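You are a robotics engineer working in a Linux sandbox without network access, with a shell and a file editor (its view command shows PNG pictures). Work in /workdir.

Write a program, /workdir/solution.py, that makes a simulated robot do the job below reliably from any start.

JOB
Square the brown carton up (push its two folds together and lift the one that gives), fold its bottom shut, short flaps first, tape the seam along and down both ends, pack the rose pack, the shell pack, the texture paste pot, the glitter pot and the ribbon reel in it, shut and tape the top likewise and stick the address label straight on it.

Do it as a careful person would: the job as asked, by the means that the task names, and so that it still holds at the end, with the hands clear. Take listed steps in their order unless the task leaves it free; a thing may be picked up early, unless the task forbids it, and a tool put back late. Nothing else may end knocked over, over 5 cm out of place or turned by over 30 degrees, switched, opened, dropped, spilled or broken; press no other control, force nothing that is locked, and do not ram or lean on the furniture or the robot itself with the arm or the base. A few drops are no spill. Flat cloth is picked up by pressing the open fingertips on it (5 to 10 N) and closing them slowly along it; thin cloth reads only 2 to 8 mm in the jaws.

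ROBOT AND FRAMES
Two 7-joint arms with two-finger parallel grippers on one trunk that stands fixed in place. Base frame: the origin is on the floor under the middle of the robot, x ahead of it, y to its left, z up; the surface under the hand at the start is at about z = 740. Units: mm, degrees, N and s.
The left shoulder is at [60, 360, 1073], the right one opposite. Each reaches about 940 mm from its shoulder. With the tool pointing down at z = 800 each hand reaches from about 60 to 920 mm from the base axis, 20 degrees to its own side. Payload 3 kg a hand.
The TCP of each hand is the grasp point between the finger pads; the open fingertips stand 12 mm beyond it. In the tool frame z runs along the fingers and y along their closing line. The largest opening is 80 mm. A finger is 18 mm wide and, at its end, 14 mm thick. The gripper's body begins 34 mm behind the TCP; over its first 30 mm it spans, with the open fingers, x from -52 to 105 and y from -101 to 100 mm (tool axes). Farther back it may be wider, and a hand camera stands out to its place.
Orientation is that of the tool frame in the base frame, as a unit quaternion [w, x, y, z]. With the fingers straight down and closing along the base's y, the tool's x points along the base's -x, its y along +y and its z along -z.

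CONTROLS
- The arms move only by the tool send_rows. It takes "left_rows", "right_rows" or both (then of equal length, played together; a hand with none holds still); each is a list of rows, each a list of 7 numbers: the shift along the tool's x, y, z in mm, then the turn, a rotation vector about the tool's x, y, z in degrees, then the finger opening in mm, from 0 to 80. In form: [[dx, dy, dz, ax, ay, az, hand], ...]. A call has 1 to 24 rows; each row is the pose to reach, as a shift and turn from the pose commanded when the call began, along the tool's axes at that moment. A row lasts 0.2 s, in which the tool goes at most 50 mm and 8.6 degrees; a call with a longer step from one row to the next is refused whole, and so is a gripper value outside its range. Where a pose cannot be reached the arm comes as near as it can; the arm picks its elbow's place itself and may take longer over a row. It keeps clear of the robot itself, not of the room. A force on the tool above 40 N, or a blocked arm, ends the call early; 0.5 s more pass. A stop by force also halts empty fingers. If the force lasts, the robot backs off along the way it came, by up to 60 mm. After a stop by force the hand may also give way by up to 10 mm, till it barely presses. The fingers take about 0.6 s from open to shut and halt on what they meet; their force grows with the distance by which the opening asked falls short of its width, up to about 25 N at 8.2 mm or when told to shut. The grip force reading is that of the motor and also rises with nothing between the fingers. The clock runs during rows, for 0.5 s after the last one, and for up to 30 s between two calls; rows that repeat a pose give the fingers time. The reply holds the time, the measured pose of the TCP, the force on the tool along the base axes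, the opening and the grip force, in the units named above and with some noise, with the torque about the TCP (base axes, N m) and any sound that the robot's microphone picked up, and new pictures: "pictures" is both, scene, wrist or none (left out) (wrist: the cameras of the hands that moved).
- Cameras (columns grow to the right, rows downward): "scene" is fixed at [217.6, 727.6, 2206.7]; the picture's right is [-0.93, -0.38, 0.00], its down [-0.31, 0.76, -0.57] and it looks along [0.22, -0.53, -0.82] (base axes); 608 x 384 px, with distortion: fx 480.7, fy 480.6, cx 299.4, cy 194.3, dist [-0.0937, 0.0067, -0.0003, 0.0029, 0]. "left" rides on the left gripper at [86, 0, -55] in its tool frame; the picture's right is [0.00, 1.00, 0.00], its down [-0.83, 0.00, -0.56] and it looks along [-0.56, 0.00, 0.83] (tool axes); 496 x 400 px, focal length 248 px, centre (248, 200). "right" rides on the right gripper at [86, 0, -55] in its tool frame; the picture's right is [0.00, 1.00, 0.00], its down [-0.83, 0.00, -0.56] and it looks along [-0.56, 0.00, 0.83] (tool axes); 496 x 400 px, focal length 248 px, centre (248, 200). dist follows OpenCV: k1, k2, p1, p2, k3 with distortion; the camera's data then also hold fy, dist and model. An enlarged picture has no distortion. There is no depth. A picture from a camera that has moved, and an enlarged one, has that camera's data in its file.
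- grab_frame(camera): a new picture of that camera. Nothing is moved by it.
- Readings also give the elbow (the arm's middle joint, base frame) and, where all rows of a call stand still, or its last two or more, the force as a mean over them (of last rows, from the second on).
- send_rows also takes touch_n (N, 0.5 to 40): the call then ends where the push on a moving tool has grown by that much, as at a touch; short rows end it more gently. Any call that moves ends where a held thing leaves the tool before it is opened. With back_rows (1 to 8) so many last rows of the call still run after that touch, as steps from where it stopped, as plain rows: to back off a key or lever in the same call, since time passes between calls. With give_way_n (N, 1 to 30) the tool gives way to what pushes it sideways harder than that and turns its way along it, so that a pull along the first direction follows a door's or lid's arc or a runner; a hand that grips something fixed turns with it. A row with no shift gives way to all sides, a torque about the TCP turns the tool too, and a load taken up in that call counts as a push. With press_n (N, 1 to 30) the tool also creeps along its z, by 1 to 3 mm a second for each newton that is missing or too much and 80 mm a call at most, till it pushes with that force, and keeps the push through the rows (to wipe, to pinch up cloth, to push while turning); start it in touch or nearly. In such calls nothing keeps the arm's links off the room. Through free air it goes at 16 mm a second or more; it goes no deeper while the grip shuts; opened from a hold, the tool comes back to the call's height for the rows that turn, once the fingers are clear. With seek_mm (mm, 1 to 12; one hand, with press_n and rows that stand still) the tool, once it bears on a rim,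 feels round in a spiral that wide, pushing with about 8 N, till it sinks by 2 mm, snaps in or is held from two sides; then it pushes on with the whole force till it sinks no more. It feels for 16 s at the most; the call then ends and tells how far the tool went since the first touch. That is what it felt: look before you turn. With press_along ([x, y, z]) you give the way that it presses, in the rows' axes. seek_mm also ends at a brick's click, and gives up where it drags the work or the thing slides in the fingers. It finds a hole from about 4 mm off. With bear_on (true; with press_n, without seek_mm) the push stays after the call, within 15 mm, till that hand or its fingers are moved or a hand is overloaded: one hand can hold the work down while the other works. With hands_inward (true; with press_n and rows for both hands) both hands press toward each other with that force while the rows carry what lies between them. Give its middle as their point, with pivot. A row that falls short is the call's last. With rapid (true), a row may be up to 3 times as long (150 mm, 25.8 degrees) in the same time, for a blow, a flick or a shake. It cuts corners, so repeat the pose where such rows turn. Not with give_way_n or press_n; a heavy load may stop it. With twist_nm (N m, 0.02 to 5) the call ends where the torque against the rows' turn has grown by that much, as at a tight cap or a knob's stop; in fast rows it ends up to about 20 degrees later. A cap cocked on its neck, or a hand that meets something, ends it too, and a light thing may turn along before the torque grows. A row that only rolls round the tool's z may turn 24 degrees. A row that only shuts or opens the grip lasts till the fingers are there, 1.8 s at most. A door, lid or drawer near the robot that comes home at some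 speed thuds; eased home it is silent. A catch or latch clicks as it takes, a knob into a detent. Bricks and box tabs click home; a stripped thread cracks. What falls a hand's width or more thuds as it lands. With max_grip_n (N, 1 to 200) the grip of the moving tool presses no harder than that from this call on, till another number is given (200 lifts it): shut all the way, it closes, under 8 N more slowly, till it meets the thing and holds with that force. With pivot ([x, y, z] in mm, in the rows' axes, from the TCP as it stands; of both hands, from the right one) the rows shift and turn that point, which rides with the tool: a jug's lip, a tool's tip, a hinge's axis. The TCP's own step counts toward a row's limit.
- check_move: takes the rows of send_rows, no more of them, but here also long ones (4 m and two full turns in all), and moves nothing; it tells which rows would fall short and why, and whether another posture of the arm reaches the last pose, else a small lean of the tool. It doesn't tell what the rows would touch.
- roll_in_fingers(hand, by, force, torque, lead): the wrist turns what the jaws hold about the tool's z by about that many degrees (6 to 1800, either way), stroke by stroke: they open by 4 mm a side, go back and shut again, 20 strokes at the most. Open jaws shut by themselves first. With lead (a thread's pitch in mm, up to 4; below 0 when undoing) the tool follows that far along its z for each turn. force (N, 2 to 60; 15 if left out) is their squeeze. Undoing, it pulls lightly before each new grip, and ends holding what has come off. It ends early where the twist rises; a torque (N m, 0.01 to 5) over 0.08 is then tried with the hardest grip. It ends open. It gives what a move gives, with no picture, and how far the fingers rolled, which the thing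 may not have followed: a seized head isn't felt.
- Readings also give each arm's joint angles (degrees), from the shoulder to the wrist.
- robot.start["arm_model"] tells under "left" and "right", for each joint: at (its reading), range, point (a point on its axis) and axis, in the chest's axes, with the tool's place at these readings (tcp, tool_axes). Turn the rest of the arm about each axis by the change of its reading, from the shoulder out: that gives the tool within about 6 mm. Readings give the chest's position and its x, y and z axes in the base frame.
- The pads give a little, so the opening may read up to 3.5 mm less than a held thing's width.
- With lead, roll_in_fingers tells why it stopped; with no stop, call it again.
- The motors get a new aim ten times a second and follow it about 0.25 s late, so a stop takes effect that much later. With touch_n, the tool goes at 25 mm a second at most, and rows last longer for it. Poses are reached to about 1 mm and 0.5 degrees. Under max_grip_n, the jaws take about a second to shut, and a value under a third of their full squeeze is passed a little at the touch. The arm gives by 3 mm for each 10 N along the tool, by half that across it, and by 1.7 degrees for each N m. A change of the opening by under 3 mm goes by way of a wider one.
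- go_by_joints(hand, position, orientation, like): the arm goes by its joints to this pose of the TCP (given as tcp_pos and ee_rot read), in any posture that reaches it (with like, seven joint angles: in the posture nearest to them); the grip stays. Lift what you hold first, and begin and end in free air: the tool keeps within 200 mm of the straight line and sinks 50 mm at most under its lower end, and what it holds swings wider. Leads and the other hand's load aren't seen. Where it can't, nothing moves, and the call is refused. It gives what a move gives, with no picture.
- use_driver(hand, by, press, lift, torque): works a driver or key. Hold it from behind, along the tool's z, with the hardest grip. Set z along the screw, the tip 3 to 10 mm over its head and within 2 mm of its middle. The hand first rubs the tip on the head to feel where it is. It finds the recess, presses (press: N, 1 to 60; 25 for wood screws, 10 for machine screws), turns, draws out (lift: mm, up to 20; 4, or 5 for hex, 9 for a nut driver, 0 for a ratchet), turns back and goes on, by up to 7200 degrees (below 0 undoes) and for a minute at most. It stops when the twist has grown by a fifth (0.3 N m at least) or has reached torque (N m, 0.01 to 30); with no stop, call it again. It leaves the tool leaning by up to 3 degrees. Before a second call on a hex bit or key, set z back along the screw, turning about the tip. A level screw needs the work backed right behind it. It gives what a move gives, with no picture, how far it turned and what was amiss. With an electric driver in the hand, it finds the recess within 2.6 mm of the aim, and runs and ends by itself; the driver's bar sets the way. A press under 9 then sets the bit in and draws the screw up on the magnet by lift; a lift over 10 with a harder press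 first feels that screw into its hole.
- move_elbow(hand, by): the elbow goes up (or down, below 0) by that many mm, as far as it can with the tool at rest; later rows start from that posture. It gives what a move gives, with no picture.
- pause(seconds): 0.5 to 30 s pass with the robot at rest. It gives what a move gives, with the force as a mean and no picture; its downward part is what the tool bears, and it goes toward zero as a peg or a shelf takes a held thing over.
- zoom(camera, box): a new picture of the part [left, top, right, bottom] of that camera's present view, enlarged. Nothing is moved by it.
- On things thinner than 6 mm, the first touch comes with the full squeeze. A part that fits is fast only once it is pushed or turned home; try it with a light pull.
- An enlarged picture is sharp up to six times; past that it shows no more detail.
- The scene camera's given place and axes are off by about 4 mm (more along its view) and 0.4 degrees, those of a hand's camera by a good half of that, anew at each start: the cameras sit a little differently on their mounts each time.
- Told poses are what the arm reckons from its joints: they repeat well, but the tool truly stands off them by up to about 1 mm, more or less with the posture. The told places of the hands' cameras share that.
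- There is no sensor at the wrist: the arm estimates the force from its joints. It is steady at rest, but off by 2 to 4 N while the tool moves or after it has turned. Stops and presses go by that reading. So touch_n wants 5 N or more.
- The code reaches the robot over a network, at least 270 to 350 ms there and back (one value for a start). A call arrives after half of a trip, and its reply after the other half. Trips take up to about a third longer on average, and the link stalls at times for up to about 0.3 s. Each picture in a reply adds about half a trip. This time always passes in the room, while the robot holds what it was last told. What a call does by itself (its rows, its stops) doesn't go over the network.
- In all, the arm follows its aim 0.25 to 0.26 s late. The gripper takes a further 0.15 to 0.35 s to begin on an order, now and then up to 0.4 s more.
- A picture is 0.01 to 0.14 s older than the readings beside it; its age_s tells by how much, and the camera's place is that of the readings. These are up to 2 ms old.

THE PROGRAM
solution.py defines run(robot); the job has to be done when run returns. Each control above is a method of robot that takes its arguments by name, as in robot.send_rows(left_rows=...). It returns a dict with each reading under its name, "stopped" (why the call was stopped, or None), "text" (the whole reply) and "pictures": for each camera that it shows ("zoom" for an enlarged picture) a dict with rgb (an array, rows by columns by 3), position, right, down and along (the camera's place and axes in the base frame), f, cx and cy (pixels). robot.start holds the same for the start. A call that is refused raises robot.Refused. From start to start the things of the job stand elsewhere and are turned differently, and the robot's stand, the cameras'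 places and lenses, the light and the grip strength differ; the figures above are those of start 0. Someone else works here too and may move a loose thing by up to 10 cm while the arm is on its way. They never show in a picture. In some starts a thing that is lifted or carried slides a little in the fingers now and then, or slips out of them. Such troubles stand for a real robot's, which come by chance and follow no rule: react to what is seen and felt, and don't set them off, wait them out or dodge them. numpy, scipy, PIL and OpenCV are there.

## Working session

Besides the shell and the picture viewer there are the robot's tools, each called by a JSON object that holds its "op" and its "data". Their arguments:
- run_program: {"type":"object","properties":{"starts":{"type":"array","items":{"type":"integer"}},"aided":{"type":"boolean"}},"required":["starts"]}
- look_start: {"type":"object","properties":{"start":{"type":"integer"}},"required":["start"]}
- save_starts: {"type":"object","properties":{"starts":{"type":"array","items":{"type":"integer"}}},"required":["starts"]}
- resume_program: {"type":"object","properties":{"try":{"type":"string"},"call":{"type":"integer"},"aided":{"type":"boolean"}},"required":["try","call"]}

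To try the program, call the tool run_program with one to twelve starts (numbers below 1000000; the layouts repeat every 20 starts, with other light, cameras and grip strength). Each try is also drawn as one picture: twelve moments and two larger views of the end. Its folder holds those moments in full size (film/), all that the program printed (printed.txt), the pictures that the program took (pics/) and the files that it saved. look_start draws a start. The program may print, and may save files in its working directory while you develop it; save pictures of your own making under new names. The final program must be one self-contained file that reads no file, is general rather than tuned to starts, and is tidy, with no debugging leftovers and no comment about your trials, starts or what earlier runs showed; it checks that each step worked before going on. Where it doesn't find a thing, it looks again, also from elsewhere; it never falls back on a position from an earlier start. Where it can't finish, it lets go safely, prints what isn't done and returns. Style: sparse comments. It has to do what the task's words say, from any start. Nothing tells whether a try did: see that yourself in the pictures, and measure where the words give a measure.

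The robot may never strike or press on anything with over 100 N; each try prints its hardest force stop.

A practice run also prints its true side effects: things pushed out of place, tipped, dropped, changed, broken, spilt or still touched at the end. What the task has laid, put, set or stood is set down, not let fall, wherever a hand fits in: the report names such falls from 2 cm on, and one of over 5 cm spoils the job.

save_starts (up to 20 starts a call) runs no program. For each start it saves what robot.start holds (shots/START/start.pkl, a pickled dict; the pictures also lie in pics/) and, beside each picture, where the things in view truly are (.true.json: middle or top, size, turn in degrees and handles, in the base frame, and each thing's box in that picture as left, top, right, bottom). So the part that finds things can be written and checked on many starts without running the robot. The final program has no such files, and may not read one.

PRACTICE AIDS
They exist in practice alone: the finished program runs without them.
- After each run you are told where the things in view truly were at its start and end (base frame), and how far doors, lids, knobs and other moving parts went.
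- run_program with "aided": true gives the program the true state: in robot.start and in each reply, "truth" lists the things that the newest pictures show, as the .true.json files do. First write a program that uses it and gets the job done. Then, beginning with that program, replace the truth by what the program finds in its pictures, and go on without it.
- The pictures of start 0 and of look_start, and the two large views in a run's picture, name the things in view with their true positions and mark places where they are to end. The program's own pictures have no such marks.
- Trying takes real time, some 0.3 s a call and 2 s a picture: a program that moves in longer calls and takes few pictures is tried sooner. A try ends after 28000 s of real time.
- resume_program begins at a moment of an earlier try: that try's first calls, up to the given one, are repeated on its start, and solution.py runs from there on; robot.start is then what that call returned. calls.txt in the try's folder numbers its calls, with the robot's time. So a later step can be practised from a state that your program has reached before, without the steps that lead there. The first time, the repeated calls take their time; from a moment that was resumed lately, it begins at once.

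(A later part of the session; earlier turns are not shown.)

{"op": "run_program", "data": {"starts": [411,419,420,423,426,430,431,432,434,435,438,439], "aided": true}}

```text
start 411: the program ran to its end; ended at 1041 s after 407 calls; force stops 0; side effects: none; picture: runs/113_start411/film.png
truly, at the start (base frame, mm): brown carton middle [618.0, -166.0, 742.0], turned -103.0 degrees; rose pack middle [527.0, 223.0, 761.0], turned -92.0 degrees; brown carton inside top [574.0, -156.0, 813.0], turned -103.0 degrees; shell pack middle [524.0, 103.0, 759.0], turned -92.0 degrees; texture paste pot middle [617.0, 240.0, 766.0], turned -92.0 degrees; glitter pot middle [615.0, 160.0, 765.0], turned -92.0 degrees; ribbon reel middle [613.0, 80.0, 759.0], turned -92.0 degrees; address label middle [773.0, 106.0, 815.0], turned -65.0 degrees; brown carton left top flap middle [705.0, -154.0, 748.0], turned to 0.0 degrees (shut 90.0, open 0.0); brown carton front top flap middle [702.0, -184.0, 742.0], turned to 0.0 degrees (shut 90.0, open 0.0); brown carton left wall middle [624.0, -136.0, 748.0], turned to 2.0 degrees (shut 90.0, open 0.0); brown carton back top flap middle [671.0, -321.0, 751.0], turned to 0.0 degrees (shut 90.0, open 0.0); brown carton back wall middle [587.0, -302.0, 751.0], turned to 178.0 degrees (shut 90.0, open 0.0); brown carton right top flap middle [661.0, -350.0, 744.0], turned to -0.0 degrees (shut 90.0, open 0.0); brown carton right wall middle [580.0, -332.0, 744.0], turned to 2.0 degrees (shut 90.0, open 0.0); brown carton left bottom flap middle [544.0, -118.0, 748.0], turned to 0.0 degrees (shut 90.0, open 0.0)
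truly, at the end (base frame, mm): brown carton middle [573.0, -263.0, 792.0], turned -166.0 degrees; address label middle [547.0, -162.0, 845.0], turned -76.0 degrees; brown carton right top flap middle [489.0, -209.0, 839.0], turned to 89.9 degrees (shut 90.0, open 0.0); brown carton front top flap middle [564.0, -229.0, 843.0], turned to 90.2 degrees (shut 90.0, open 0.0); brown carton right wall middle [455.0, -218.0, 792.0], turned to 88.1 degrees (shut 90.0, open 0.0)
truly, parts that move: brown carton left top flap turns from 90 (shut) to 0 (open) degrees: 0 at the start, -0.7 to 110.5 on the way, 89.9 at the end; brown carton front top flap turns from 90 (shut) to 0 (open) degrees: 0 at the start, -98 to 90.3 on the way, 90.2 at the end; brown carton left wall turns from 90 (shut) to 0 (open) degrees: 2 at the start, 2 to 135 on the way, 88.1 at the end; brown carton back top flap turns from 90 (shut) to 0 (open) degrees: 0 at the start, -97.4 to 90.3 on the way, 90.2 at the end; brown carton back wall turns from 90 (shut) to 0 (open) degrees: 178 at the start, 45 to 178 on the way, 91.9 at the end; brown carton right top flap turns from 90 (shut) to 0 (open) degrees: -0 at the start, -0 to 109.1 on the way, 89.9 at the end; brown carton right wall turns from 90 (shut) to 0 (open) degrees: 2 at the start, 2 to 135 on the way, 88.1 at the end; brown carton left bottom flap turns from 90 (shut) to 0 (open) degrees: 0 at the start, 0 to 112.5 on the way, 89.7 at the end

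start 419: the program ran to its end; ended at 1034 s after 408 calls; force stops 0; side effects: rose pack was let fall 3 cm into its place; shell pack was let fall 2 cm into its place; picture: runs/113_start419/film.png
truly, at the start (base frame, mm): brown carton middle [503.0, -135.0, 742.0], turned -112.0 degrees; rose pack middle [496.0, 225.0, 761.0], turned 105.0 degrees; brown carton inside top [462.0, -118.0, 813.0], turned -112.0 degrees; shell pack middle [465.0, 341.0, 759.0], turned 105.0 degrees; texture paste pot middle [414.0, 183.0, 766.0], turned 105.0 degrees; glitter pot middle [393.0, 260.0, 765.0], turned 105.0 degrees; ribbon reel middle [373.0, 338.0, 759.0], turned 105.0 degrees; address label middle [597.0, 108.0, 815.0], turned -88.0 degrees; order board middle [437.0, 272.0, 743.0], turned 105.0 degrees; label feeder middle [635.0, 110.0, 777.0], turned -88.0 degrees; carton leaflet middle [833.0, -197.0, 873.0], turned -73.0 degrees; brown carton left top flap middle [591.0, -138.0, 748.0], turned to 0.0 degrees (shut 90.0, open 0.0); brown carton front top flap middle [583.0, -168.0, 742.0], turned to 0.0 degrees (shut 90.0, open 0.0); brown carton left wall middle [514.0, -107.0, 748.0], turned to 2.0 degrees (shut 90.0, open 0.0); brown carton back top flap middle [529.0, -297.0, 751.0], turned to 0.0 degrees (shut 90.0, open 0.0); brown carton back wall middle [450.0, -264.0, 751.0], turned to 178.0 degrees (shut 90.0, open 0.0)
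truly, at the end (base frame, mm): brown carton middle [561.0, -296.0, 792.0], turned -166.0 degrees; address label middle [529.0, -197.0, 845.0], turned -74.0 degrees; order board middle [437.0, 272.0, 743.0], turned 105.0 degrees; teal tape gun middle [549.0, -564.0, 769.0], turned 16.0 degrees; brown carton right top flap middle [476.0, -241.0, 839.0], turned to 89.9 degrees (shut 90.0, open 0.0); brown carton front top flap middle [553.0, -261.0, 843.0], turned to 90.2 degrees (shut 90.0, open 0.0); brown carton right wall middle [442.0, -251.0, 792.0], turned to 87.5 degrees (shut 90.0, open 0.0); brown carton back top flap middle [530.0, -192.0, 843.0], turned to 90.2 degrees (shut 90.0, open 0.0)
truly, parts that move: brown carton left top flap turns from 90 (shut) to 0 (open) degrees: 0 at the start, -1.9 to 110.5 on the way, 89.9 at the end; brown carton front top flap turns from 90 (shut) to 0 (open) degrees: 0 at the start, -98.4 to 90.3 on the way, 90.2 at the end; brown carton left wall turns from 90 (shut) to 0 (open) degrees: 2 at the start, 2 to 135 on the way, 87.5 at the end; brown carton back top flap turns from 90 (shut) to 0 (open) degrees: 0 at the start, -97.9 to 90.3 on the way, 90.2 at the end; brown carton back wall turns from 90 (shut) to 0 (open) degrees: 178 at the start, 45 to 178 on the way, 92.5 at the end; brown carton right top flap turns from 90 (shut) to 0 (open) degrees: -0 at the start, -0 to 109.1 on the way, 89.9 at the end; brown carton right wall turns from 90 (shut) to 0 (open) degrees: 2 at the start, 2 to 135 on the way, 87.5 at the end; brown carton back bottom flap turns from 90 (shut) to 0 (open) degrees: 0 at the start, -1.5 to 90.3 on the way, 90 at the end

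start 420: the program ran to its end; ended at 1051 s after 430 calls; force stops 0; side effects: rose pack was let fall 2 cm into its place; picture: runs/113_start420/film.png
truly, at the start (base frame, mm): brown carton middle [626.0, -282.0, 742.0], turned -112.0 degrees; rose pack middle [578.0, 127.0, 761.0], turned -101.0 degrees; brown carton inside top [585.0, -265.0, 813.0], turned -112.0 degrees; shell pack middle [556.0, 9.0, 759.0], turned -101.0 degrees; texture paste pot middle [670.0, 129.0, 766.0], turned -101.0 degrees; glitter pot middle [655.0, 51.0, 765.0], turned -101.0 degrees; ribbon reel middle [640.0, -28.0, 759.0], turned -101.0 degrees; address label middle [756.0, 55.0, 815.0], turned -91.0 degrees; brown carton back wall middle [574.0, -411.0, 751.0], turned to 178.0 degrees (shut 90.0, open 0.0); brown carton back bottom flap middle [494.0, -379.0, 751.0], turned to 0.0 degrees (shut 90.0, open 0.0); brown carton back top flap middle [654.0, -444.0, 751.0], turned to 0.0 degrees (shut 90.0, open 0.0); order board middle [611.0, 59.0, 743.0], turned -101.0 degrees; brown carton left wall middle [637.0, -254.0, 748.0], turned to 2.0 degrees (shut 90.0, open 0.0); brown carton front bottom flap middle [546.0, -249.0, 742.0], turned to 0.0 degrees (shut 90.0, open 0.0); brown carton front top flap middle [706.0, -314.0, 742.0], turned to 0.0 degrees (shut 90.0, open 0.0); brown carton left bottom flap middle [561.0, -223.0, 748.0], turned to 0.0 degrees (shut 90.0, open 0.0)
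truly, at the end (base frame, mm): brown carton middle [570.0, -340.0, 792.0], turned -166.0 degrees; address label middle [541.0, -239.0, 845.0], turned -76.0 degrees; brown carton right top flap middle [486.0, -286.0, 839.0], turned to 89.9 degrees (shut 90.0, open 0.0); brown carton front top flap middle [562.0, -305.0, 843.0], turned to 90.2 degrees (shut 90.0, open 0.0); brown carton right wall middle [451.0, -296.0, 792.0], turned to 87.8 degrees (shut 90.0, open 0.0); brown carton back top flap middle [539.0, -237.0, 843.0], turned to 90.2 degrees (shut 90.0, open 0.0); brown carton left top flap middle [615.0, -256.0, 839.0], turned to 89.9 degrees (shut 90.0, open 0.0)
truly, parts that move: brown carton back wall turns from 90 (shut) to 0 (open) degrees: 178 at the start, 45 to 178 on the way, 92.2 at the end; brown carton back bottom flap turns from 90 (shut) to 0 (open) degrees: 0 at the start, -2.2 to 90.3 on the way, 90 at the end; brown carton back top flap turns from 90 (shut) to 0 (open) degrees: 0 at the start, -96.1 to 90.3 on the way, 90.2 at the end; brown carton left wall turns from 90 (shut) to 0 (open) degrees: 2 at the start, 2 to 135 on the way, 87.8 at the end; brown carton front bottom flap turns from 90 (shut) to 0 (open) degrees: 0 at the start, -0.5 to 90.3 on the way, 90 at the end; brown carton front top flap turns from 90 (shut) to 0 (open) degrees: 0 at the start, -98.3 to 90.3 on the way, 90.2 at the end; brown carton left bottom flap turns from 90 (shut) to 0 (open) degrees: 0 at the start, 0 to 114.3 on the way, 89.7 at the end; brown carton left top flap turns from 90 (shut) to 0 (open) degrees: 0 at the start, -1.2 to 110.5 on the way, 89.9 at the end

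start 423: the program ran to its end; ended at 1058 s after 430 calls; force stops 0; side effects: shell pack was let fall 2 cm into its place; picture: runs/113_start423/film.png
truly, at the start (base frame, mm): rose pack middle [668.0, -13.0, 761.0], turned 109.0 degrees; brown carton inside top [578.0, -294.0, 813.0], turned -95.0 degrees; shell pack middle [629.0, 100.0, 759.0], turned 109.0 degrees; texture paste pot middle [590.0, -61.0, 766.0], turned 109.0 degrees; glitter pot middle [564.0, 14.0, 765.0], turned 109.0 degrees; ribbon reel middle [537.0, 90.0, 759.0], turned 109.0 degrees; address label middle [778.0, 11.0, 815.0], turned -103.0 degrees; brown carton left bottom flap middle [542.0, -260.0, 748.0], turned to 0.0 degrees (shut 90.0, open 0.0); brown carton front bottom flap middle [536.0, -290.0, 742.0], turned to 0.0 degrees (shut 90.0, open 0.0); brown carton left wall middle [625.0, -267.0, 748.0], turned to 2.0 degrees (shut 90.0, open 0.0); brown carton back bottom flap middle [524.0, -430.0, 751.0], turned to 0.0 degrees (shut 90.0, open 0.0); brown carton back wall middle [610.0, -437.0, 751.0], turned to 178.0 degrees (shut 90.0, open 0.0); brown carton right bottom flap middle [525.0, -460.0, 744.0], turned to -0.0 degrees (shut 90.0, open 0.0); brown carton left top flap middle [707.0, -274.0, 748.0], turned to 0.0 degrees (shut 90.0, open 0.0); brown carton front top flap middle [708.0, -305.0, 742.0], turned to 0.0 degrees (shut 90.0, open 0.0); brown carton right wall middle [608.0, -467.0, 744.0], turned to 2.0 degrees (shut 90.0, open 0.0)
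truly, at the end (base frame, mm): brown carton middle [574.0, -386.0, 792.0], turned -166.0 degrees; address label middle [548.0, -287.0, 845.0], turned -76.0 degrees; brown carton right top flap middle [489.0, -333.0, 839.0], turned to 89.9 degrees (shut 90.0, open 0.0); brown carton front top flap middle [565.0, -352.0, 843.0], turned to 90.2 degrees (shut 90.0, open 0.0); brown carton right wall middle [455.0, -343.0, 792.0], turned to 88.0 degrees (shut 90.0, open 0.0); brown carton back top flap middle [543.0, -283.0, 843.0], turned to 90.3 degrees (shut 90.0, open 0.0); brown carton back wall middle [534.0, -248.0, 792.0], turned to 92.0 degrees (shut 90.0, open 0.0)
truly, parts that move: brown carton left bottom flap turns from 90 (shut) to 0 (open) degrees: 0 at the start, 0 to 111.9 on the way, 89.7 at the end; brown carton front bottom flap turns from 90 (shut) to 0 (open) degrees: 0 at the start, -0.9 to 90.3 on the way, 90 at the end; brown carton left wall turns from 90 (shut) to 0 (open) degrees: 2 at the start, 2 to 135 on the way, 88 at the end; brown carton back bottom flap turns from 90 (shut) to 0 (open) degrees: 0 at the start, -1.5 to 90.3 on the way, 90 at the end; brown carton back wall turns from 90 (shut) to 0 (open) degrees: 178 at the start, 45 to 178 on the way, 92 at the end; brown carton right bottom flap turns from 90 (shut) to 0 (open) degrees: -0 at the start, -0 to 112.5 on the way, 89.7 at the end; brown carton left top flap turns from 90 (shut) to 0 (open) degrees: 0 at the start, -0.3 to 110.4 on the way, 89.9 at the end; brown carton front top flap turns from 90 (shut) to 0 (open) degrees: 0 at the start, -97.1 to 90.3 on the way, 90.2 at the end

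start 426: the program ran to its end; ended at 1063 s after 423 calls; force stops 0; side effects: shell pack was let fall 4 cm into its place; picture: runs/113_start426/film.png
truly, at the start (base frame, mm): brown carton middle [639.0, -241.0, 742.0], turned -60.0 degrees; rose pack middle [685.0, -34.0, 761.0], turned 85.0 degrees; brown carton inside top [600.0, -263.0, 813.0], turned -60.0 degrees; shell pack middle [696.0, 86.0, 759.0], turned 85.0 degrees; texture paste pot middle [594.0, -46.0, 766.0], turned 85.0 degrees; glitter pot middle [601.0, 34.0, 765.0], turned 85.0 degrees; ribbon reel middle [608.0, 114.0, 759.0], turned 85.0 degrees; address label middle [813.0, 58.0, 815.0], turned -110.0 degrees; brown carton left bottom flap middle [552.0, -256.0, 748.0], turned to 0.0 degrees (shut 90.0, open 0.0); brown carton front bottom flap middle [564.0, -284.0, 742.0], turned to 0.0 degrees (shut 90.0, open 0.0); brown carton left wall middle [624.0, -215.0, 748.0], turned to 2.0 degrees (shut 90.0, open 0.0); brown carton back bottom flap middle [633.0, -405.0, 751.0], turned to 0.0 degrees (shut 90.0, open 0.0); order board middle [646.0, 30.0, 743.0], turned 85.0 degrees; brown carton left top flap middle [695.0, -174.0, 748.0], turned to 0.0 degrees (shut 90.0, open 0.0); brown carton back wall middle [708.0, -362.0, 751.0], turned to 178.0 degrees (shut 90.0, open 0.0); label feeder middle [849.0, 45.0, 777.0], turned -110.0 degrees
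truly, at the end (base frame, mm): brown carton middle [621.0, -360.0, 792.0], turned -170.0 degrees; address label middle [599.0, -259.0, 845.0], turned -79.0 degrees; brown carton right top flap middle [541.0, -300.0, 839.0], turned to 89.9 degrees (shut 90.0, open 0.0); brown carton front top flap middle [615.0, -325.0, 843.0], turned to 90.2 degrees (shut 90.0, open 0.0); brown carton right wall middle [506.0, -307.0, 792.0], turned to 87.7 degrees (shut 90.0, open 0.0); brown carton back top flap middle [597.0, -255.0, 843.0], turned to 90.2 degrees (shut 90.0, open 0.0)
truly, parts that move: brown carton left bottom flap turns from 90 (shut) to 0 (open) degrees: 0 at the start, 0 to 112.8 on the way, 89.7 at the end; brown carton front bottom flap turns from 90 (shut) to 0 (open) degrees: 0 at the start, -0.6 to 90.3 on the way, 90 at the end; brown carton left wall turns from 90 (shut) to 0 (open) degrees: 2 at the start, 2 to 135 on the way, 87.7 at the end; brown carton back bottom flap turns from 90 (shut) to 0 (open) degrees: 0 at the start, -1.5 to 90.3 on the way, 90 at the end; brown carton left top flap turns from 90 (shut) to 0 (open) degrees: 0 at the start, -1.9 to 110.5 on the way, 89.9 at the end; brown carton back wall turns from 90 (shut) to 0 (open) degrees: 178 at the start, 45 to 178 on the way, 92.3 at the end; brown carton back top flap turns from 90 (shut) to 0 (open) degrees: 0 at the start, -97 to 90.3 on the way, 90.2 at the end; brown carton front top flap turns from 90 (shut) to 0 (open) degrees: 0 at the start, -98.2 to 90.4 on the way, 90.2 at the end

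start 430: the program ran to its end; ended at 1078 s after 429 calls; force stops 0; side effects: none; picture: runs/113_start430/film.png
truly, at the start (base frame, mm): brown carton middle [552.0, -224.0, 742.0], turned -104.0 degrees; rose pack middle [474.0, 108.0, 761.0], turned -90.0 degrees; brown carton inside top [509.0, -213.0, 813.0], turned -104.0 degrees; shell pack middle [475.0, -12.0, 759.0], turned -90.0 degrees; texture paste pot middle [564.0, 128.0, 766.0], turned -90.0 degrees; glitter pot middle [564.0, 48.0, 765.0], turned -90.0 degrees; ribbon reel middle [565.0, -32.0, 759.0], turned -90.0 degrees; address label middle [674.0, 60.0, 815.0], turned -73.0 degrees; label feeder middle [711.0, 71.0, 777.0], turned -73.0 degrees; brown carton back top flap middle [602.0, -381.0, 751.0], turned to 0.0 degrees (shut 90.0, open 0.0); brown carton back wall middle [518.0, -360.0, 751.0], turned to 178.0 degrees (shut 90.0, open 0.0); order board middle [519.0, 48.0, 743.0], turned -90.0 degrees; brown carton back bottom flap middle [435.0, -339.0, 751.0], turned to 0.0 degrees (shut 90.0, open 0.0); teal tape gun middle [607.0, -586.0, 769.0], turned -4.0 degrees; brown carton front top flap middle [636.0, -245.0, 742.0], turned to 0.0 degrees (shut 90.0, open 0.0); brown carton left top flap middle [640.0, -215.0, 748.0], turned to 0.0 degrees (shut 90.0, open 0.0)
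truly, at the end (base frame, mm): brown carton middle [569.0, -331.0, 792.0], turned -166.0 degrees; address label middle [542.0, -228.0, 845.0], turned -76.0 degrees; brown carton right top flap middle [485.0, -276.0, 839.0], turned to 89.9 degrees (shut 90.0, open 0.0); brown carton front top flap middle [561.0, -296.0, 843.0], turned to 90.2 degrees (shut 90.0, open 0.0); brown carton right wall middle [451.0, -286.0, 792.0], turned to 87.8 degrees (shut 90.0, open 0.0); brown carton back top flap middle [538.0, -227.0, 843.0], turned to 90.2 degrees (shut 90.0, open 0.0); teal tape gun middle [616.0, -587.0, 769.0], turned -4.0 degrees; brown carton left top flap middle [614.0, -247.0, 839.0], turned to 89.9 degrees (shut 90.0, open 0.0)
truly, parts that move: brown carton back top flap turns from 90 (shut) to 0 (open) degrees: 0 at the start, -98.5 to 90.3 on the way, 90.2 at the end; brown carton back wall turns from 90 (shut) to 0 (open) degrees: 178 at the start, 45 to 178 on the way, 92.2 at the end; brown carton back bottom flap turns from 90 (shut) to 0 (open) degrees: 0 at the start, -1.5 to 90.3 on the way, 90 at the end; brown carton front top flap turns from 90 (shut) to 0 (open) degrees: 0 at the start, -97.4 to 90.3 on the way, 90.2 at the end; brown carton left top flap turns from 90 (shut) to 0 (open) degrees: 0 at the start, -1.5 to 110.5 on the way, 89.9 at the end; brown carton left wall turns from 90 (shut) to 0 (open) degrees: 2 at the start, 2 to 135 on the way, 87.8 at the end; brown carton left bottom flap turns from 90 (shut) to 0 (open) degrees: 0 at the start, 0 to 113 on the way, 89.7 at the end; brown carton front bottom flap turns from 90 (shut) to 0 (open) degrees: 0 at the start, 0 to 90.3 on the way, 90 at the end

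start 431: the program ran to its end; ended at 1062 s after 436 calls; force stops 0; side effects: none; picture: runs/113_start431/film.png
truly, at the start (base frame, mm): brown carton middle [618.0, -166.0, 742.0], turned -103.0 degrees; rose pack middle [527.0, 223.0, 761.0], turned -92.0 degrees; brown carton inside top [574.0, -156.0, 813.0], turned -103.0 degrees; shell pack middle [524.0, 103.0, 759.0], turned -92.0 degrees; texture paste pot middle [617.0, 240.0, 766.0], turned -92.0 degrees; glitter pot middle [615.0, 160.0, 765.0], turned -92.0 degrees; ribbon reel middle [613.0, 80.0, 759.0], turned -92.0 degrees; address label middle [773.0, 106.0, 815.0], turned -65.0 degrees; brown carton back bottom flap middle [503.0, -283.0, 751.0], turned to 0.0 degrees (shut 90.0, open 0.0); order board middle [570.0, 161.0, 743.0], turned -92.0 degrees; brown carton right bottom flap middle [500.0, -313.0, 744.0], turned to -0.0 degrees (shut 90.0, open 0.0); brown carton front bottom flap middle [533.0, -147.0, 742.0], turned to 0.0 degrees (shut 90.0, open 0.0); brown carton left bottom flap middle [544.0, -118.0, 748.0], turned to 0.0 degrees (shut 90.0, open 0.0); brown carton back wall middle [587.0, -302.0, 751.0], turned to 178.0 degrees (shut 90.0, open 0.0); brown carton right wall middle [580.0, -332.0, 744.0], turned to 2.0 degrees (shut 90.0, open 0.0); brown carton left wall middle [624.0, -136.0, 748.0], turned to 2.0 degrees (shut 90.0, open 0.0)
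truly, at the end (base frame, mm): brown carton middle [568.0, -268.0, 792.0], turned -167.0 degrees; address label middle [545.0, -172.0, 845.0], turned -78.0 degrees; brown carton right top flap middle [485.0, -212.0, 839.0], turned to 89.9 degrees (shut 90.0, open 0.0); brown carton front top flap middle [560.0, -233.0, 843.0], turned to 90.2 degrees (shut 90.0, open 0.0); brown carton right wall middle [450.0, -221.0, 792.0], turned to 87.8 degrees (shut 90.0, open 0.0)
truly, parts that move: brown carton back bottom flap turns from 90 (shut) to 0 (open) degrees: 0 at the start, -1.5 to 90.3 on the way, 90 at the end; brown carton right bottom flap turns from 90 (shut) to 0 (open) degrees: -0 at the start, -0 to 114.5 on the way, 89.7 at the end; brown carton front bottom flap turns from 90 (shut) to 0 (open) degrees: 0 at the start, -0.2 to 90.3 on the way, 90 at the end; brown carton left bottom flap turns from 90 (shut) to 0 (open) degrees: 0 at the start, 0 to 113.4 on the way, 89.7 at the end; brown carton back wall turns from 90 (shut) to 0 (open) degrees: 178 at the start, 45 to 178 on the way, 92.2 at the end; brown carton right wall turns from 90 (shut) to 0 (open) degrees: 2 at the start, 2 to 135 on the way, 87.8 at the end; brown carton left wall turns from 90 (shut) to 0 (open) degrees: 2 at the start, 2 to 135 on the way, 87.8 at the end; brown carton back top flap turns from 90 (shut) to 0 (open) degrees: 0 at the start, -96.9 to 90.3 on the way, 90.3 at the end

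start 432: the program ran to its end; ended at 863 s after 382 calls; force stops 0; side effects: none; picture: runs/113_start432/film.png
truly, at the start (base frame, mm): brown carton middle [680.0, -123.0, 742.0], turned -98.0 degrees; rose pack middle [557.0, 225.0, 761.0], turned -104.0 degrees; brown carton inside top [636.0, -117.0, 813.0], turned -98.0 degrees; shell pack middle [528.0, 108.0, 759.0], turned -104.0 degrees; texture paste pot middle [649.0, 222.0, 766.0], turned -104.0 degrees; glitter pot middle [630.0, 144.0, 765.0], turned -104.0 degrees; ribbon reel middle [610.0, 67.0, 759.0], turned -104.0 degrees; address label middle [789.0, 167.0, 815.0], turned -85.0 degrees; brown carton back bottom flap middle [575.0, -250.0, 751.0], turned to 0.0 degrees (shut 90.0, open 0.0); order board middle [586.0, 155.0, 743.0], turned -104.0 degrees; brown carton front bottom flap middle [595.0, -111.0, 742.0], turned to 0.0 degrees (shut 90.0, open 0.0); brown carton left bottom flap middle [603.0, -82.0, 748.0], turned to 0.0 degrees (shut 90.0, open 0.0); brown carton back wall middle [660.0, -262.0, 751.0], turned to 178.0 degrees (shut 90.0, open 0.0); brown carton left wall middle [684.0, -94.0, 748.0], turned to 2.0 degrees (shut 90.0, open 0.0); brown carton back top flap middle [746.0, -274.0, 751.0], turned to 0.0 degrees (shut 90.0, open 0.0); brown carton front top flap middle [766.0, -136.0, 742.0], turned to 0.0 degrees (shut 90.0, open 0.0)
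truly, at the end (base frame, mm): brown carton middle [564.0, -209.0, 892.0], turned -176.0 degrees; rose pack middle [516.0, -201.0, 807.0], turned -177.0 degrees; brown carton inside top [564.0, -214.0, 808.0], turned -176.0 degrees; shell pack middle [601.0, -181.0, 776.0], turned -1.0 degrees; texture paste pot middle [608.0, -150.0, 790.0], turned -150.0 degrees; ribbon reel middle [582.0, -33.0, 753.0], turned -123.0 degrees; address label middle [789.0, 167.0, 815.0], turned -85.0 degrees; teal tape gun middle [669.0, -554.0, 769.0], turned 27.0 degrees; brown carton front bottom flap middle [566.0, -237.0, 836.0], turned to 90.0 degrees (shut 90.0, open 0.0); brown carton front top flap middle [561.0, -157.0, 951.0], turned to -48.8 degrees (shut 90.0, open 0.0); brown carton left bottom flap middle [628.0, -213.0, 807.0], turned to 89.7 degrees (shut 90.0, open 0.0); brown carton left wall middle [661.0, -169.0, 829.0], turned to 88.1 degrees (shut 90.0, open 0.0); brown carton right wall middle [458.0, -182.0, 829.0], turned to 88.1 degrees (shut 90.0, open 0.0); brown carton back bottom flap middle [559.0, -203.0, 773.0], turned to 90.0 degrees (shut 90.0, open 0.0); brown carton left top flap middle [657.0, -96.0, 868.0], turned to 0.0 degrees (shut 90.0, open 0.0); brown carton right top flap middle [454.0, -109.0, 868.0], turned to 0.1 degrees (shut 90.0, open 0.0)
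truly, parts that move: brown carton back bottom flap turns from 90 (shut) to 0 (open) degrees: 0 at the start, -1.5 to 90.3 on the way, 90 at the end; brown carton front bottom flap turns from 90 (shut) to 0 (open) degrees: 0 at the start, -0.9 to 90.3 on the way, 90 at the end; brown carton left bottom flap turns from 90 (shut) to 0 (open) degrees: 0 at the start, 0 to 112.9 on the way, 89.7 at the end; brown carton back wall turns from 90 (shut) to 0 (open) degrees: 178 at the start, 45 to 178 on the way, 91.9 at the end; brown carton left wall turns from 90 (shut) to 0 (open) degrees: 2 at the start, 2 to 135 on the way, 88.1 at the end; brown carton back top flap turns from 90 (shut) to 0 (open) degrees: 0 at the start, -97.5 to 2.1 on the way, -46.4 at the end; brown carton front top flap turns from 90 (shut) to 0 (open) degrees: 0 at the start, -97.8 to 2.5 on the way, -48.8 at the end; brown carton left top flap turns from 90 (shut) to 0 (open) degrees: 0 at the start, 0 to 0 on the way, 0 at the end

start 434: the program ran to its end; ended at 1015 s after 412 calls; force stops 0; side effects: rose pack was let fall 3 cm into its place; picture: runs/113_start434/film.png
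truly, at the start (base frame, mm): rose pack middle [505.0, 276.0, 761.0], turned 84.0 degrees; brown carton inside top [616.0, -85.0, 813.0], turned 170.0 degrees; shell pack middle [518.0, 396.0, 759.0], turned 84.0 degrees; texture paste pot middle [414.0, 266.0, 766.0], turned 84.0 degrees; glitter pot middle [422.0, 345.0, 765.0], turned 84.0 degrees; ribbon reel middle [430.0, 425.0, 759.0], turned 84.0 degrees; address label middle [601.0, 134.0, 815.0], turned -88.0 degrees; carton leaflet middle [851.0, -36.0, 873.0], turned -84.0 degrees; brown carton left wall middle [638.0, -134.0, 748.0], turned to 2.0 degrees (shut 90.0, open 0.0); order board middle [467.0, 341.0, 743.0], turned 84.0 degrees; brown carton left top flap middle [624.0, -215.0, 748.0], turned to 0.0 degrees (shut 90.0, open 0.0); brown carton left bottom flap middle [653.0, -53.0, 748.0], turned to 0.0 degrees (shut 90.0, open 0.0); label feeder middle [638.0, 135.0, 777.0], turned -88.0 degrees; brown carton front top flap middle [594.0, -214.0, 742.0], turned to 0.0 degrees (shut 90.0, open 0.0); brown carton front bottom flap middle [624.0, -44.0, 742.0], turned to 0.0 degrees (shut 90.0, open 0.0); brown carton back wall middle [471.0, -104.0, 751.0], turned to 178.0 degrees (shut 90.0, open 0.0)
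truly, at the end (base frame, mm): brown carton middle [564.0, -270.0, 792.0], turned -167.0 degrees; address label middle [534.0, -169.0, 845.0], turned -76.0 degrees; order board middle [467.0, 341.0, 743.0], turned 84.0 degrees; teal tape gun middle [584.0, -512.0, 769.0], turned -3.0 degrees; brown carton right top flap middle [480.0, -215.0, 839.0], turned to 89.9 degrees (shut 90.0, open 0.0); brown carton front top flap middle [555.0, -235.0, 843.0], turned to 90.2 degrees (shut 90.0, open 0.0); brown carton right wall middle [445.0, -224.0, 792.0], turned to 87.6 degrees (shut 90.0, open 0.0)
truly, parts that move: brown carton left wall turns from 90 (shut) to 0 (open) degrees: 2 at the start, 2 to 135 on the way, 87.6 at the end; brown carton left top flap turns from 90 (shut) to 0 (open) degrees: 0 at the start, -0.6 to 110.5 on the way, 89.9 at the end; brown carton left bottom flap turns from 90 (shut) to 0 (open) degrees: 0 at the start, 0 to 113.1 on the way, 89.7 at the end; brown carton front top flap turns from 90 (shut) to 0 (open) degrees: 0 at the start, -98.2 to 90.3 on the way, 90.2 at the end; brown carton front bottom flap turns from 90 (shut) to 0 (open) degrees: 0 at the start, -0.3 to 90.3 on the way, 90 at the end; brown carton back wall turns from 90 (shut) to 0 (open) degrees: 178 at the start, 45 to 178 on the way, 92.4 at the end; brown carton back bottom flap turns from 90 (shut) to 0 (open) degrees: 0 at the start, -1.5 to 90.3 on the way, 90 at the end; brown carton back top flap turns from 90 (shut) to 0 (open) degrees: 0 at the start, -98 to 90.3 on the way, 90.2 at the end

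start 435: the program ran to its end; ended at 314 s after 131 calls; force stops 0; side effects: ck carton back bottom is still touched; ck carton front bottom is still touched; ck gun is still touched; picture: runs/113_start435/film.png
truly, at the start (base frame, mm): rose pack middle [358.0, 129.0, 761.0], turned -74.0 degrees; brown carton inside top [563.0, -240.0, 813.0], turned 174.0 degrees; shell pack middle [392.0, 14.0, 759.0], turned -74.0 degrees; texture paste pot middle [439.0, 173.0, 766.0], turned -74.0 degrees; glitter pot middle [462.0, 97.0, 765.0], turned -74.0 degrees; ribbon reel middle [484.0, 20.0, 759.0], turned -74.0 degrees; address label middle [643.0, 65.0, 815.0], turned -110.0 degrees; brown carton back wall middle [419.0, -270.0, 751.0], turned to 178.0 degrees (shut 90.0, open 0.0); brown carton left wall middle [588.0, -288.0, 748.0], turned to 2.0 degrees (shut 90.0, open 0.0); brown carton back top flap middle [410.0, -355.0, 751.0], turned to 0.0 degrees (shut 90.0, open 0.0); brown carton back bottom flap middle [429.0, -184.0, 751.0], turned to 0.0 degrees (shut 90.0, open 0.0); brown carton front top flap middle [549.0, -371.0, 742.0], turned to 0.0 degrees (shut 90.0, open 0.0); brown carton front bottom flap middle [568.0, -199.0, 742.0], turned to 0.0 degrees (shut 90.0, open 0.0); brown carton left top flap middle [579.0, -370.0, 748.0], turned to 0.0 degrees (shut 90.0, open 0.0); brown carton left bottom flap middle [597.0, -206.0, 748.0], turned to 0.0 degrees (shut 90.0, open 0.0); brown carton right bottom flap middle [398.0, -184.0, 744.0], turned to -0.0 degrees (shut 90.0, open 0.0)
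truly, at the end (base frame, mm): brown carton middle [560.0, -310.0, 861.0], turned 10.0 degrees; rose pack middle [358.0, 129.0, 761.0], turned -74.0 degrees; shell pack middle [392.0, 14.0, 759.0], turned -74.0 degrees; texture paste pot middle [439.0, 173.0, 766.0], turned -74.0 degrees; glitter pot middle [462.0, 97.0, 765.0], turned -74.0 degrees; ribbon reel middle [484.0, 20.0, 759.0], turned -74.0 degrees; address label middle [643.0, 65.0, 815.0], turned -110.0 degrees; brown carton left bottom flap middle [485.0, -253.0, 908.0], turned to 90.0 degrees (shut 90.0, open 0.0); teal tape gun middle [639.0, -222.0, 1058.0], turned 10.0 degrees; brown carton left wall middle [450.0, -257.0, 861.0], turned to 87.2 degrees (shut 90.0, open 0.0); brown carton front bottom flap middle [553.0, -275.0, 912.0], turned to 90.3 degrees (shut 90.0, open 0.0); brown carton back bottom flap middle [547.0, -203.0, 912.0], turned to 90.3 degrees (shut 90.0, open 0.0); brown carton back wall middle [540.0, -168.0, 861.0], turned to 92.8 degrees (shut 90.0, open 0.0); brown carton right bottom flap middle [615.0, -226.0, 908.0], turned to 90.0 degrees (shut 90.0, open 0.0); brown carton left top flap middle [450.0, -257.0, 779.0], turned to 0.0 degrees (shut 90.0, open 0.0); brown carton back top flap middle [540.0, -168.0, 775.0], turned to 0.4 degrees (shut 90.0, open 0.0)
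truly, parts that move: brown carton back wall turns from 90 (shut) to 0 (open) degrees: 178 at the start, 45 to 178 on the way, 92.8 at the end; brown carton left wall turns from 90 (shut) to 0 (open) degrees: 2 at the start, 2 to 135 on the way, 87.2 at the end; brown carton back top flap turns from 90 (shut) to 0 (open) degrees: 0 at the start, 0 to 3.2 on the way, 0.4 at the end; brown carton back bottom flap turns from 90 (shut) to 0 (open) degrees: 0 at the start, -1.9 to 90.3 on the way, 90.3 at the end; brown carton front top flap turns from 90 (shut) to 0 (open) degrees: 0 at the start, 0 to 2 on the way, 1.6 at the end; brown carton front bottom flap turns from 90 (shut) to 0 (open) degrees: 0 at the start, -0.9 to 90.3 on the way, 90.3 at the end; brown carton left top flap turns from 90 (shut) to 0 (open) degrees: 0 at the start, 0 to 0 on the way, 0 at the end; brown carton left bottom flap turns from 90 (shut) to 0 (open) degrees: 0 at the start, 0 to 114.2 on the way, 90 at the end

start 438: the program ran to its end; ended at 1138 s after 451 calls; force stops 0; side effects: rose pack was let fall 3 cm into its place; shell pack was let fall 3 cm into its place; picture: runs/113_start438/film.png
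truly, at the start (base frame, mm): brown carton middle [730.0, -287.0, 742.0], turned -120.0 degrees; rose pack middle [643.0, 4.0, 761.0], turned 88.0 degrees; brown carton inside top [691.0, -265.0, 813.0], turned -120.0 degrees; shell pack middle [648.0, 124.0, 759.0], turned 88.0 degrees; texture paste pot middle [553.0, -12.0, 766.0], turned 88.0 degrees; glitter pot middle [556.0, 68.0, 765.0], turned 88.0 degrees; ribbon reel middle [559.0, 148.0, 759.0], turned 88.0 degrees; address label middle [756.0, -2.0, 815.0], turned -62.0 degrees; brown carton back bottom flap middle [586.0, -366.0, 751.0], turned to 0.0 degrees (shut 90.0, open 0.0); brown carton back wall middle [661.0, -409.0, 751.0], turned to 178.0 degrees (shut 90.0, open 0.0); order board middle [601.0, 66.0, 743.0], turned 88.0 degrees; label feeder middle [790.0, 15.0, 777.0], turned -62.0 degrees; brown carton front bottom flap middle [655.0, -244.0, 742.0], turned to 0.0 degrees (shut 90.0, open 0.0); brown carton back top flap middle [736.0, -451.0, 751.0], turned to 0.0 degrees (shut 90.0, open 0.0); brown carton left bottom flap middle [673.0, -220.0, 748.0], turned to 0.0 degrees (shut 90.0, open 0.0); brown carton left wall middle [745.0, -261.0, 748.0], turned to 2.0 degrees (shut 90.0, open 0.0)
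truly, at the end (base frame, mm): brown carton middle [625.0, -336.0, 792.0], turned -171.0 degrees; address label middle [599.0, -234.0, 845.0], turned -81.0 degrees; brown carton right top flap middle [545.0, -274.0, 839.0], turned to 89.8 degrees (shut 90.0, open 0.0); brown carton front top flap middle [619.0, -300.0, 843.0], turned to 90.2 degrees (shut 90.0, open 0.0); brown carton right wall middle [510.0, -281.0, 792.0], turned to 87.3 degrees (shut 90.0, open 0.0); brown carton back top flap middle [602.0, -230.0, 843.0], turned to 90.2 degrees (shut 90.0, open 0.0)
truly, parts that move: brown carton back bottom flap turns from 90 (shut) to 0 (open) degrees: 0 at the start, -1.5 to 90.3 on the way, 90 at the end; brown carton back wall turns from 90 (shut) to 0 (open) degrees: 178 at the start, 45 to 178 on the way, 92.7 at the end; brown carton front bottom flap turns from 90 (shut) to 0 (open) degrees: 0 at the start, -0.2 to 90.3 on the way, 90 at the end; brown carton back top flap turns from 90 (shut) to 0 (open) degrees: 0 at the start, -98.1 to 90.3 on the way, 90.2 at the end; brown carton left bottom flap turns from 90 (shut) to 0 (open) degrees: 0 at the start, 0 to 113.2 on the way, 89.7 at the end; brown carton left wall turns from 90 (shut) to 0 (open) degrees: 2 at the start, 2 to 135 on the way, 87.3 at the end; brown carton front top flap turns from 90 (shut) to 0 (open) degrees: 0 at the start, -97.6 to 90.3 on the way, 90.2 at the end; brown carton left top flap turns from 90 (shut) to 0 (open) degrees: 0 at the start, -0.8 to 110.4 on the way, 89.8 at the end

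start 439: the program ran to its end; ended at 1048 s after 420 calls; force stops 0; side effects: rose pack was let fall 3 cm into its place; picture: runs/113_start439/film.png
truly, at the start (base frame, mm): rose pack middle [496.0, 225.0, 761.0], turned 105.0 degrees; brown carton inside top [462.0, -118.0, 813.0], turned -112.0 degrees; shell pack middle [465.0, 341.0, 759.0], turned 105.0 degrees; texture paste pot middle [414.0, 183.0, 766.0], turned 105.0 degrees; glitter pot middle [393.0, 260.0, 765.0], turned 105.0 degrees; ribbon reel middle [373.0, 338.0, 759.0], turned 105.0 degrees; address label middle [597.0, 108.0, 815.0], turned -88.0 degrees; brown carton front top flap middle [583.0, -168.0, 742.0], turned to 0.0 degrees (shut 90.0, open 0.0); brown carton left top flap middle [591.0, -138.0, 748.0], turned to 0.0 degrees (shut 90.0, open 0.0); brown carton back top flap middle [529.0, -297.0, 751.0], turned to 0.0 degrees (shut 90.0, open 0.0); brown carton left wall middle [514.0, -107.0, 748.0], turned to 2.0 degrees (shut 90.0, open 0.0); brown carton back wall middle [450.0, -264.0, 751.0], turned to 178.0 degrees (shut 90.0, open 0.0); brown carton left bottom flap middle [438.0, -75.0, 748.0], turned to 0.0 degrees (shut 90.0, open 0.0); brown carton front bottom flap middle [423.0, -102.0, 742.0], turned to 0.0 degrees (shut 90.0, open 0.0); brown carton back bottom flap middle [370.0, -231.0, 751.0], turned to 0.0 degrees (shut 90.0, open 0.0); carton leaflet middle [833.0, -197.0, 873.0], turned -73.0 degrees
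truly, at the end (base frame, mm): brown carton middle [558.0, -292.0, 792.0], turned -165.0 degrees; address label middle [526.0, -192.0, 845.0], turned -74.0 degrees; order board middle [437.0, 272.0, 743.0], turned 105.0 degrees; teal tape gun middle [548.0, -565.0, 769.0], turned 16.0 degrees; brown carton right top flap middle [473.0, -239.0, 839.0], turned to 89.8 degrees (shut 90.0, open 0.0); brown carton front top flap middle [549.0, -258.0, 843.0], turned to 90.2 degrees (shut 90.0, open 0.0); brown carton right wall middle [439.0, -250.0, 792.0], turned to 87.8 degrees (shut 90.0, open 0.0); brown carton back top flap middle [526.0, -189.0, 843.0], turned to 90.2 degrees (shut 90.0, open 0.0)
truly, parts that move: brown carton front top flap turns from 90 (shut) to 0 (open) degrees: 0 at the start, -96.8 to 90.3 on the way, 90.2 at the end; brown carton left top flap turns from 90 (shut) to 0 (open) degrees: 0 at the start, -0.5 to 110.4 on the way, 89.8 at the end; brown carton back top flap turns from 90 (shut) to 0 (open) degrees: 0 at the start, -97.3 to 90.3 on the way, 90.2 at the end; brown carton left wall turns from 90 (shut) to 0 (open) degrees: 2 at the start, 2 to 135 on the way, 87.8 at the end; brown carton back wall turns from 90 (shut) to 0 (open) degrees: 178 at the start, 45 to 178 on the way, 92.2 at the end; brown carton left bottom flap turns from 90 (shut) to 0 (open) degrees: 0 at the start, 0 to 111.7 on the way, 89.7 at the end; brown carton front bottom flap turns from 90 (shut) to 0 (open) degrees: 0 at the start, -0.2 to 90.3 on the way, 90 at the end; brown carton back bottom flap turns from 90 (shut) to 0 (open) degrees: 0 at the start, -1.5 to 90.3 on the way, 90 at the end
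```

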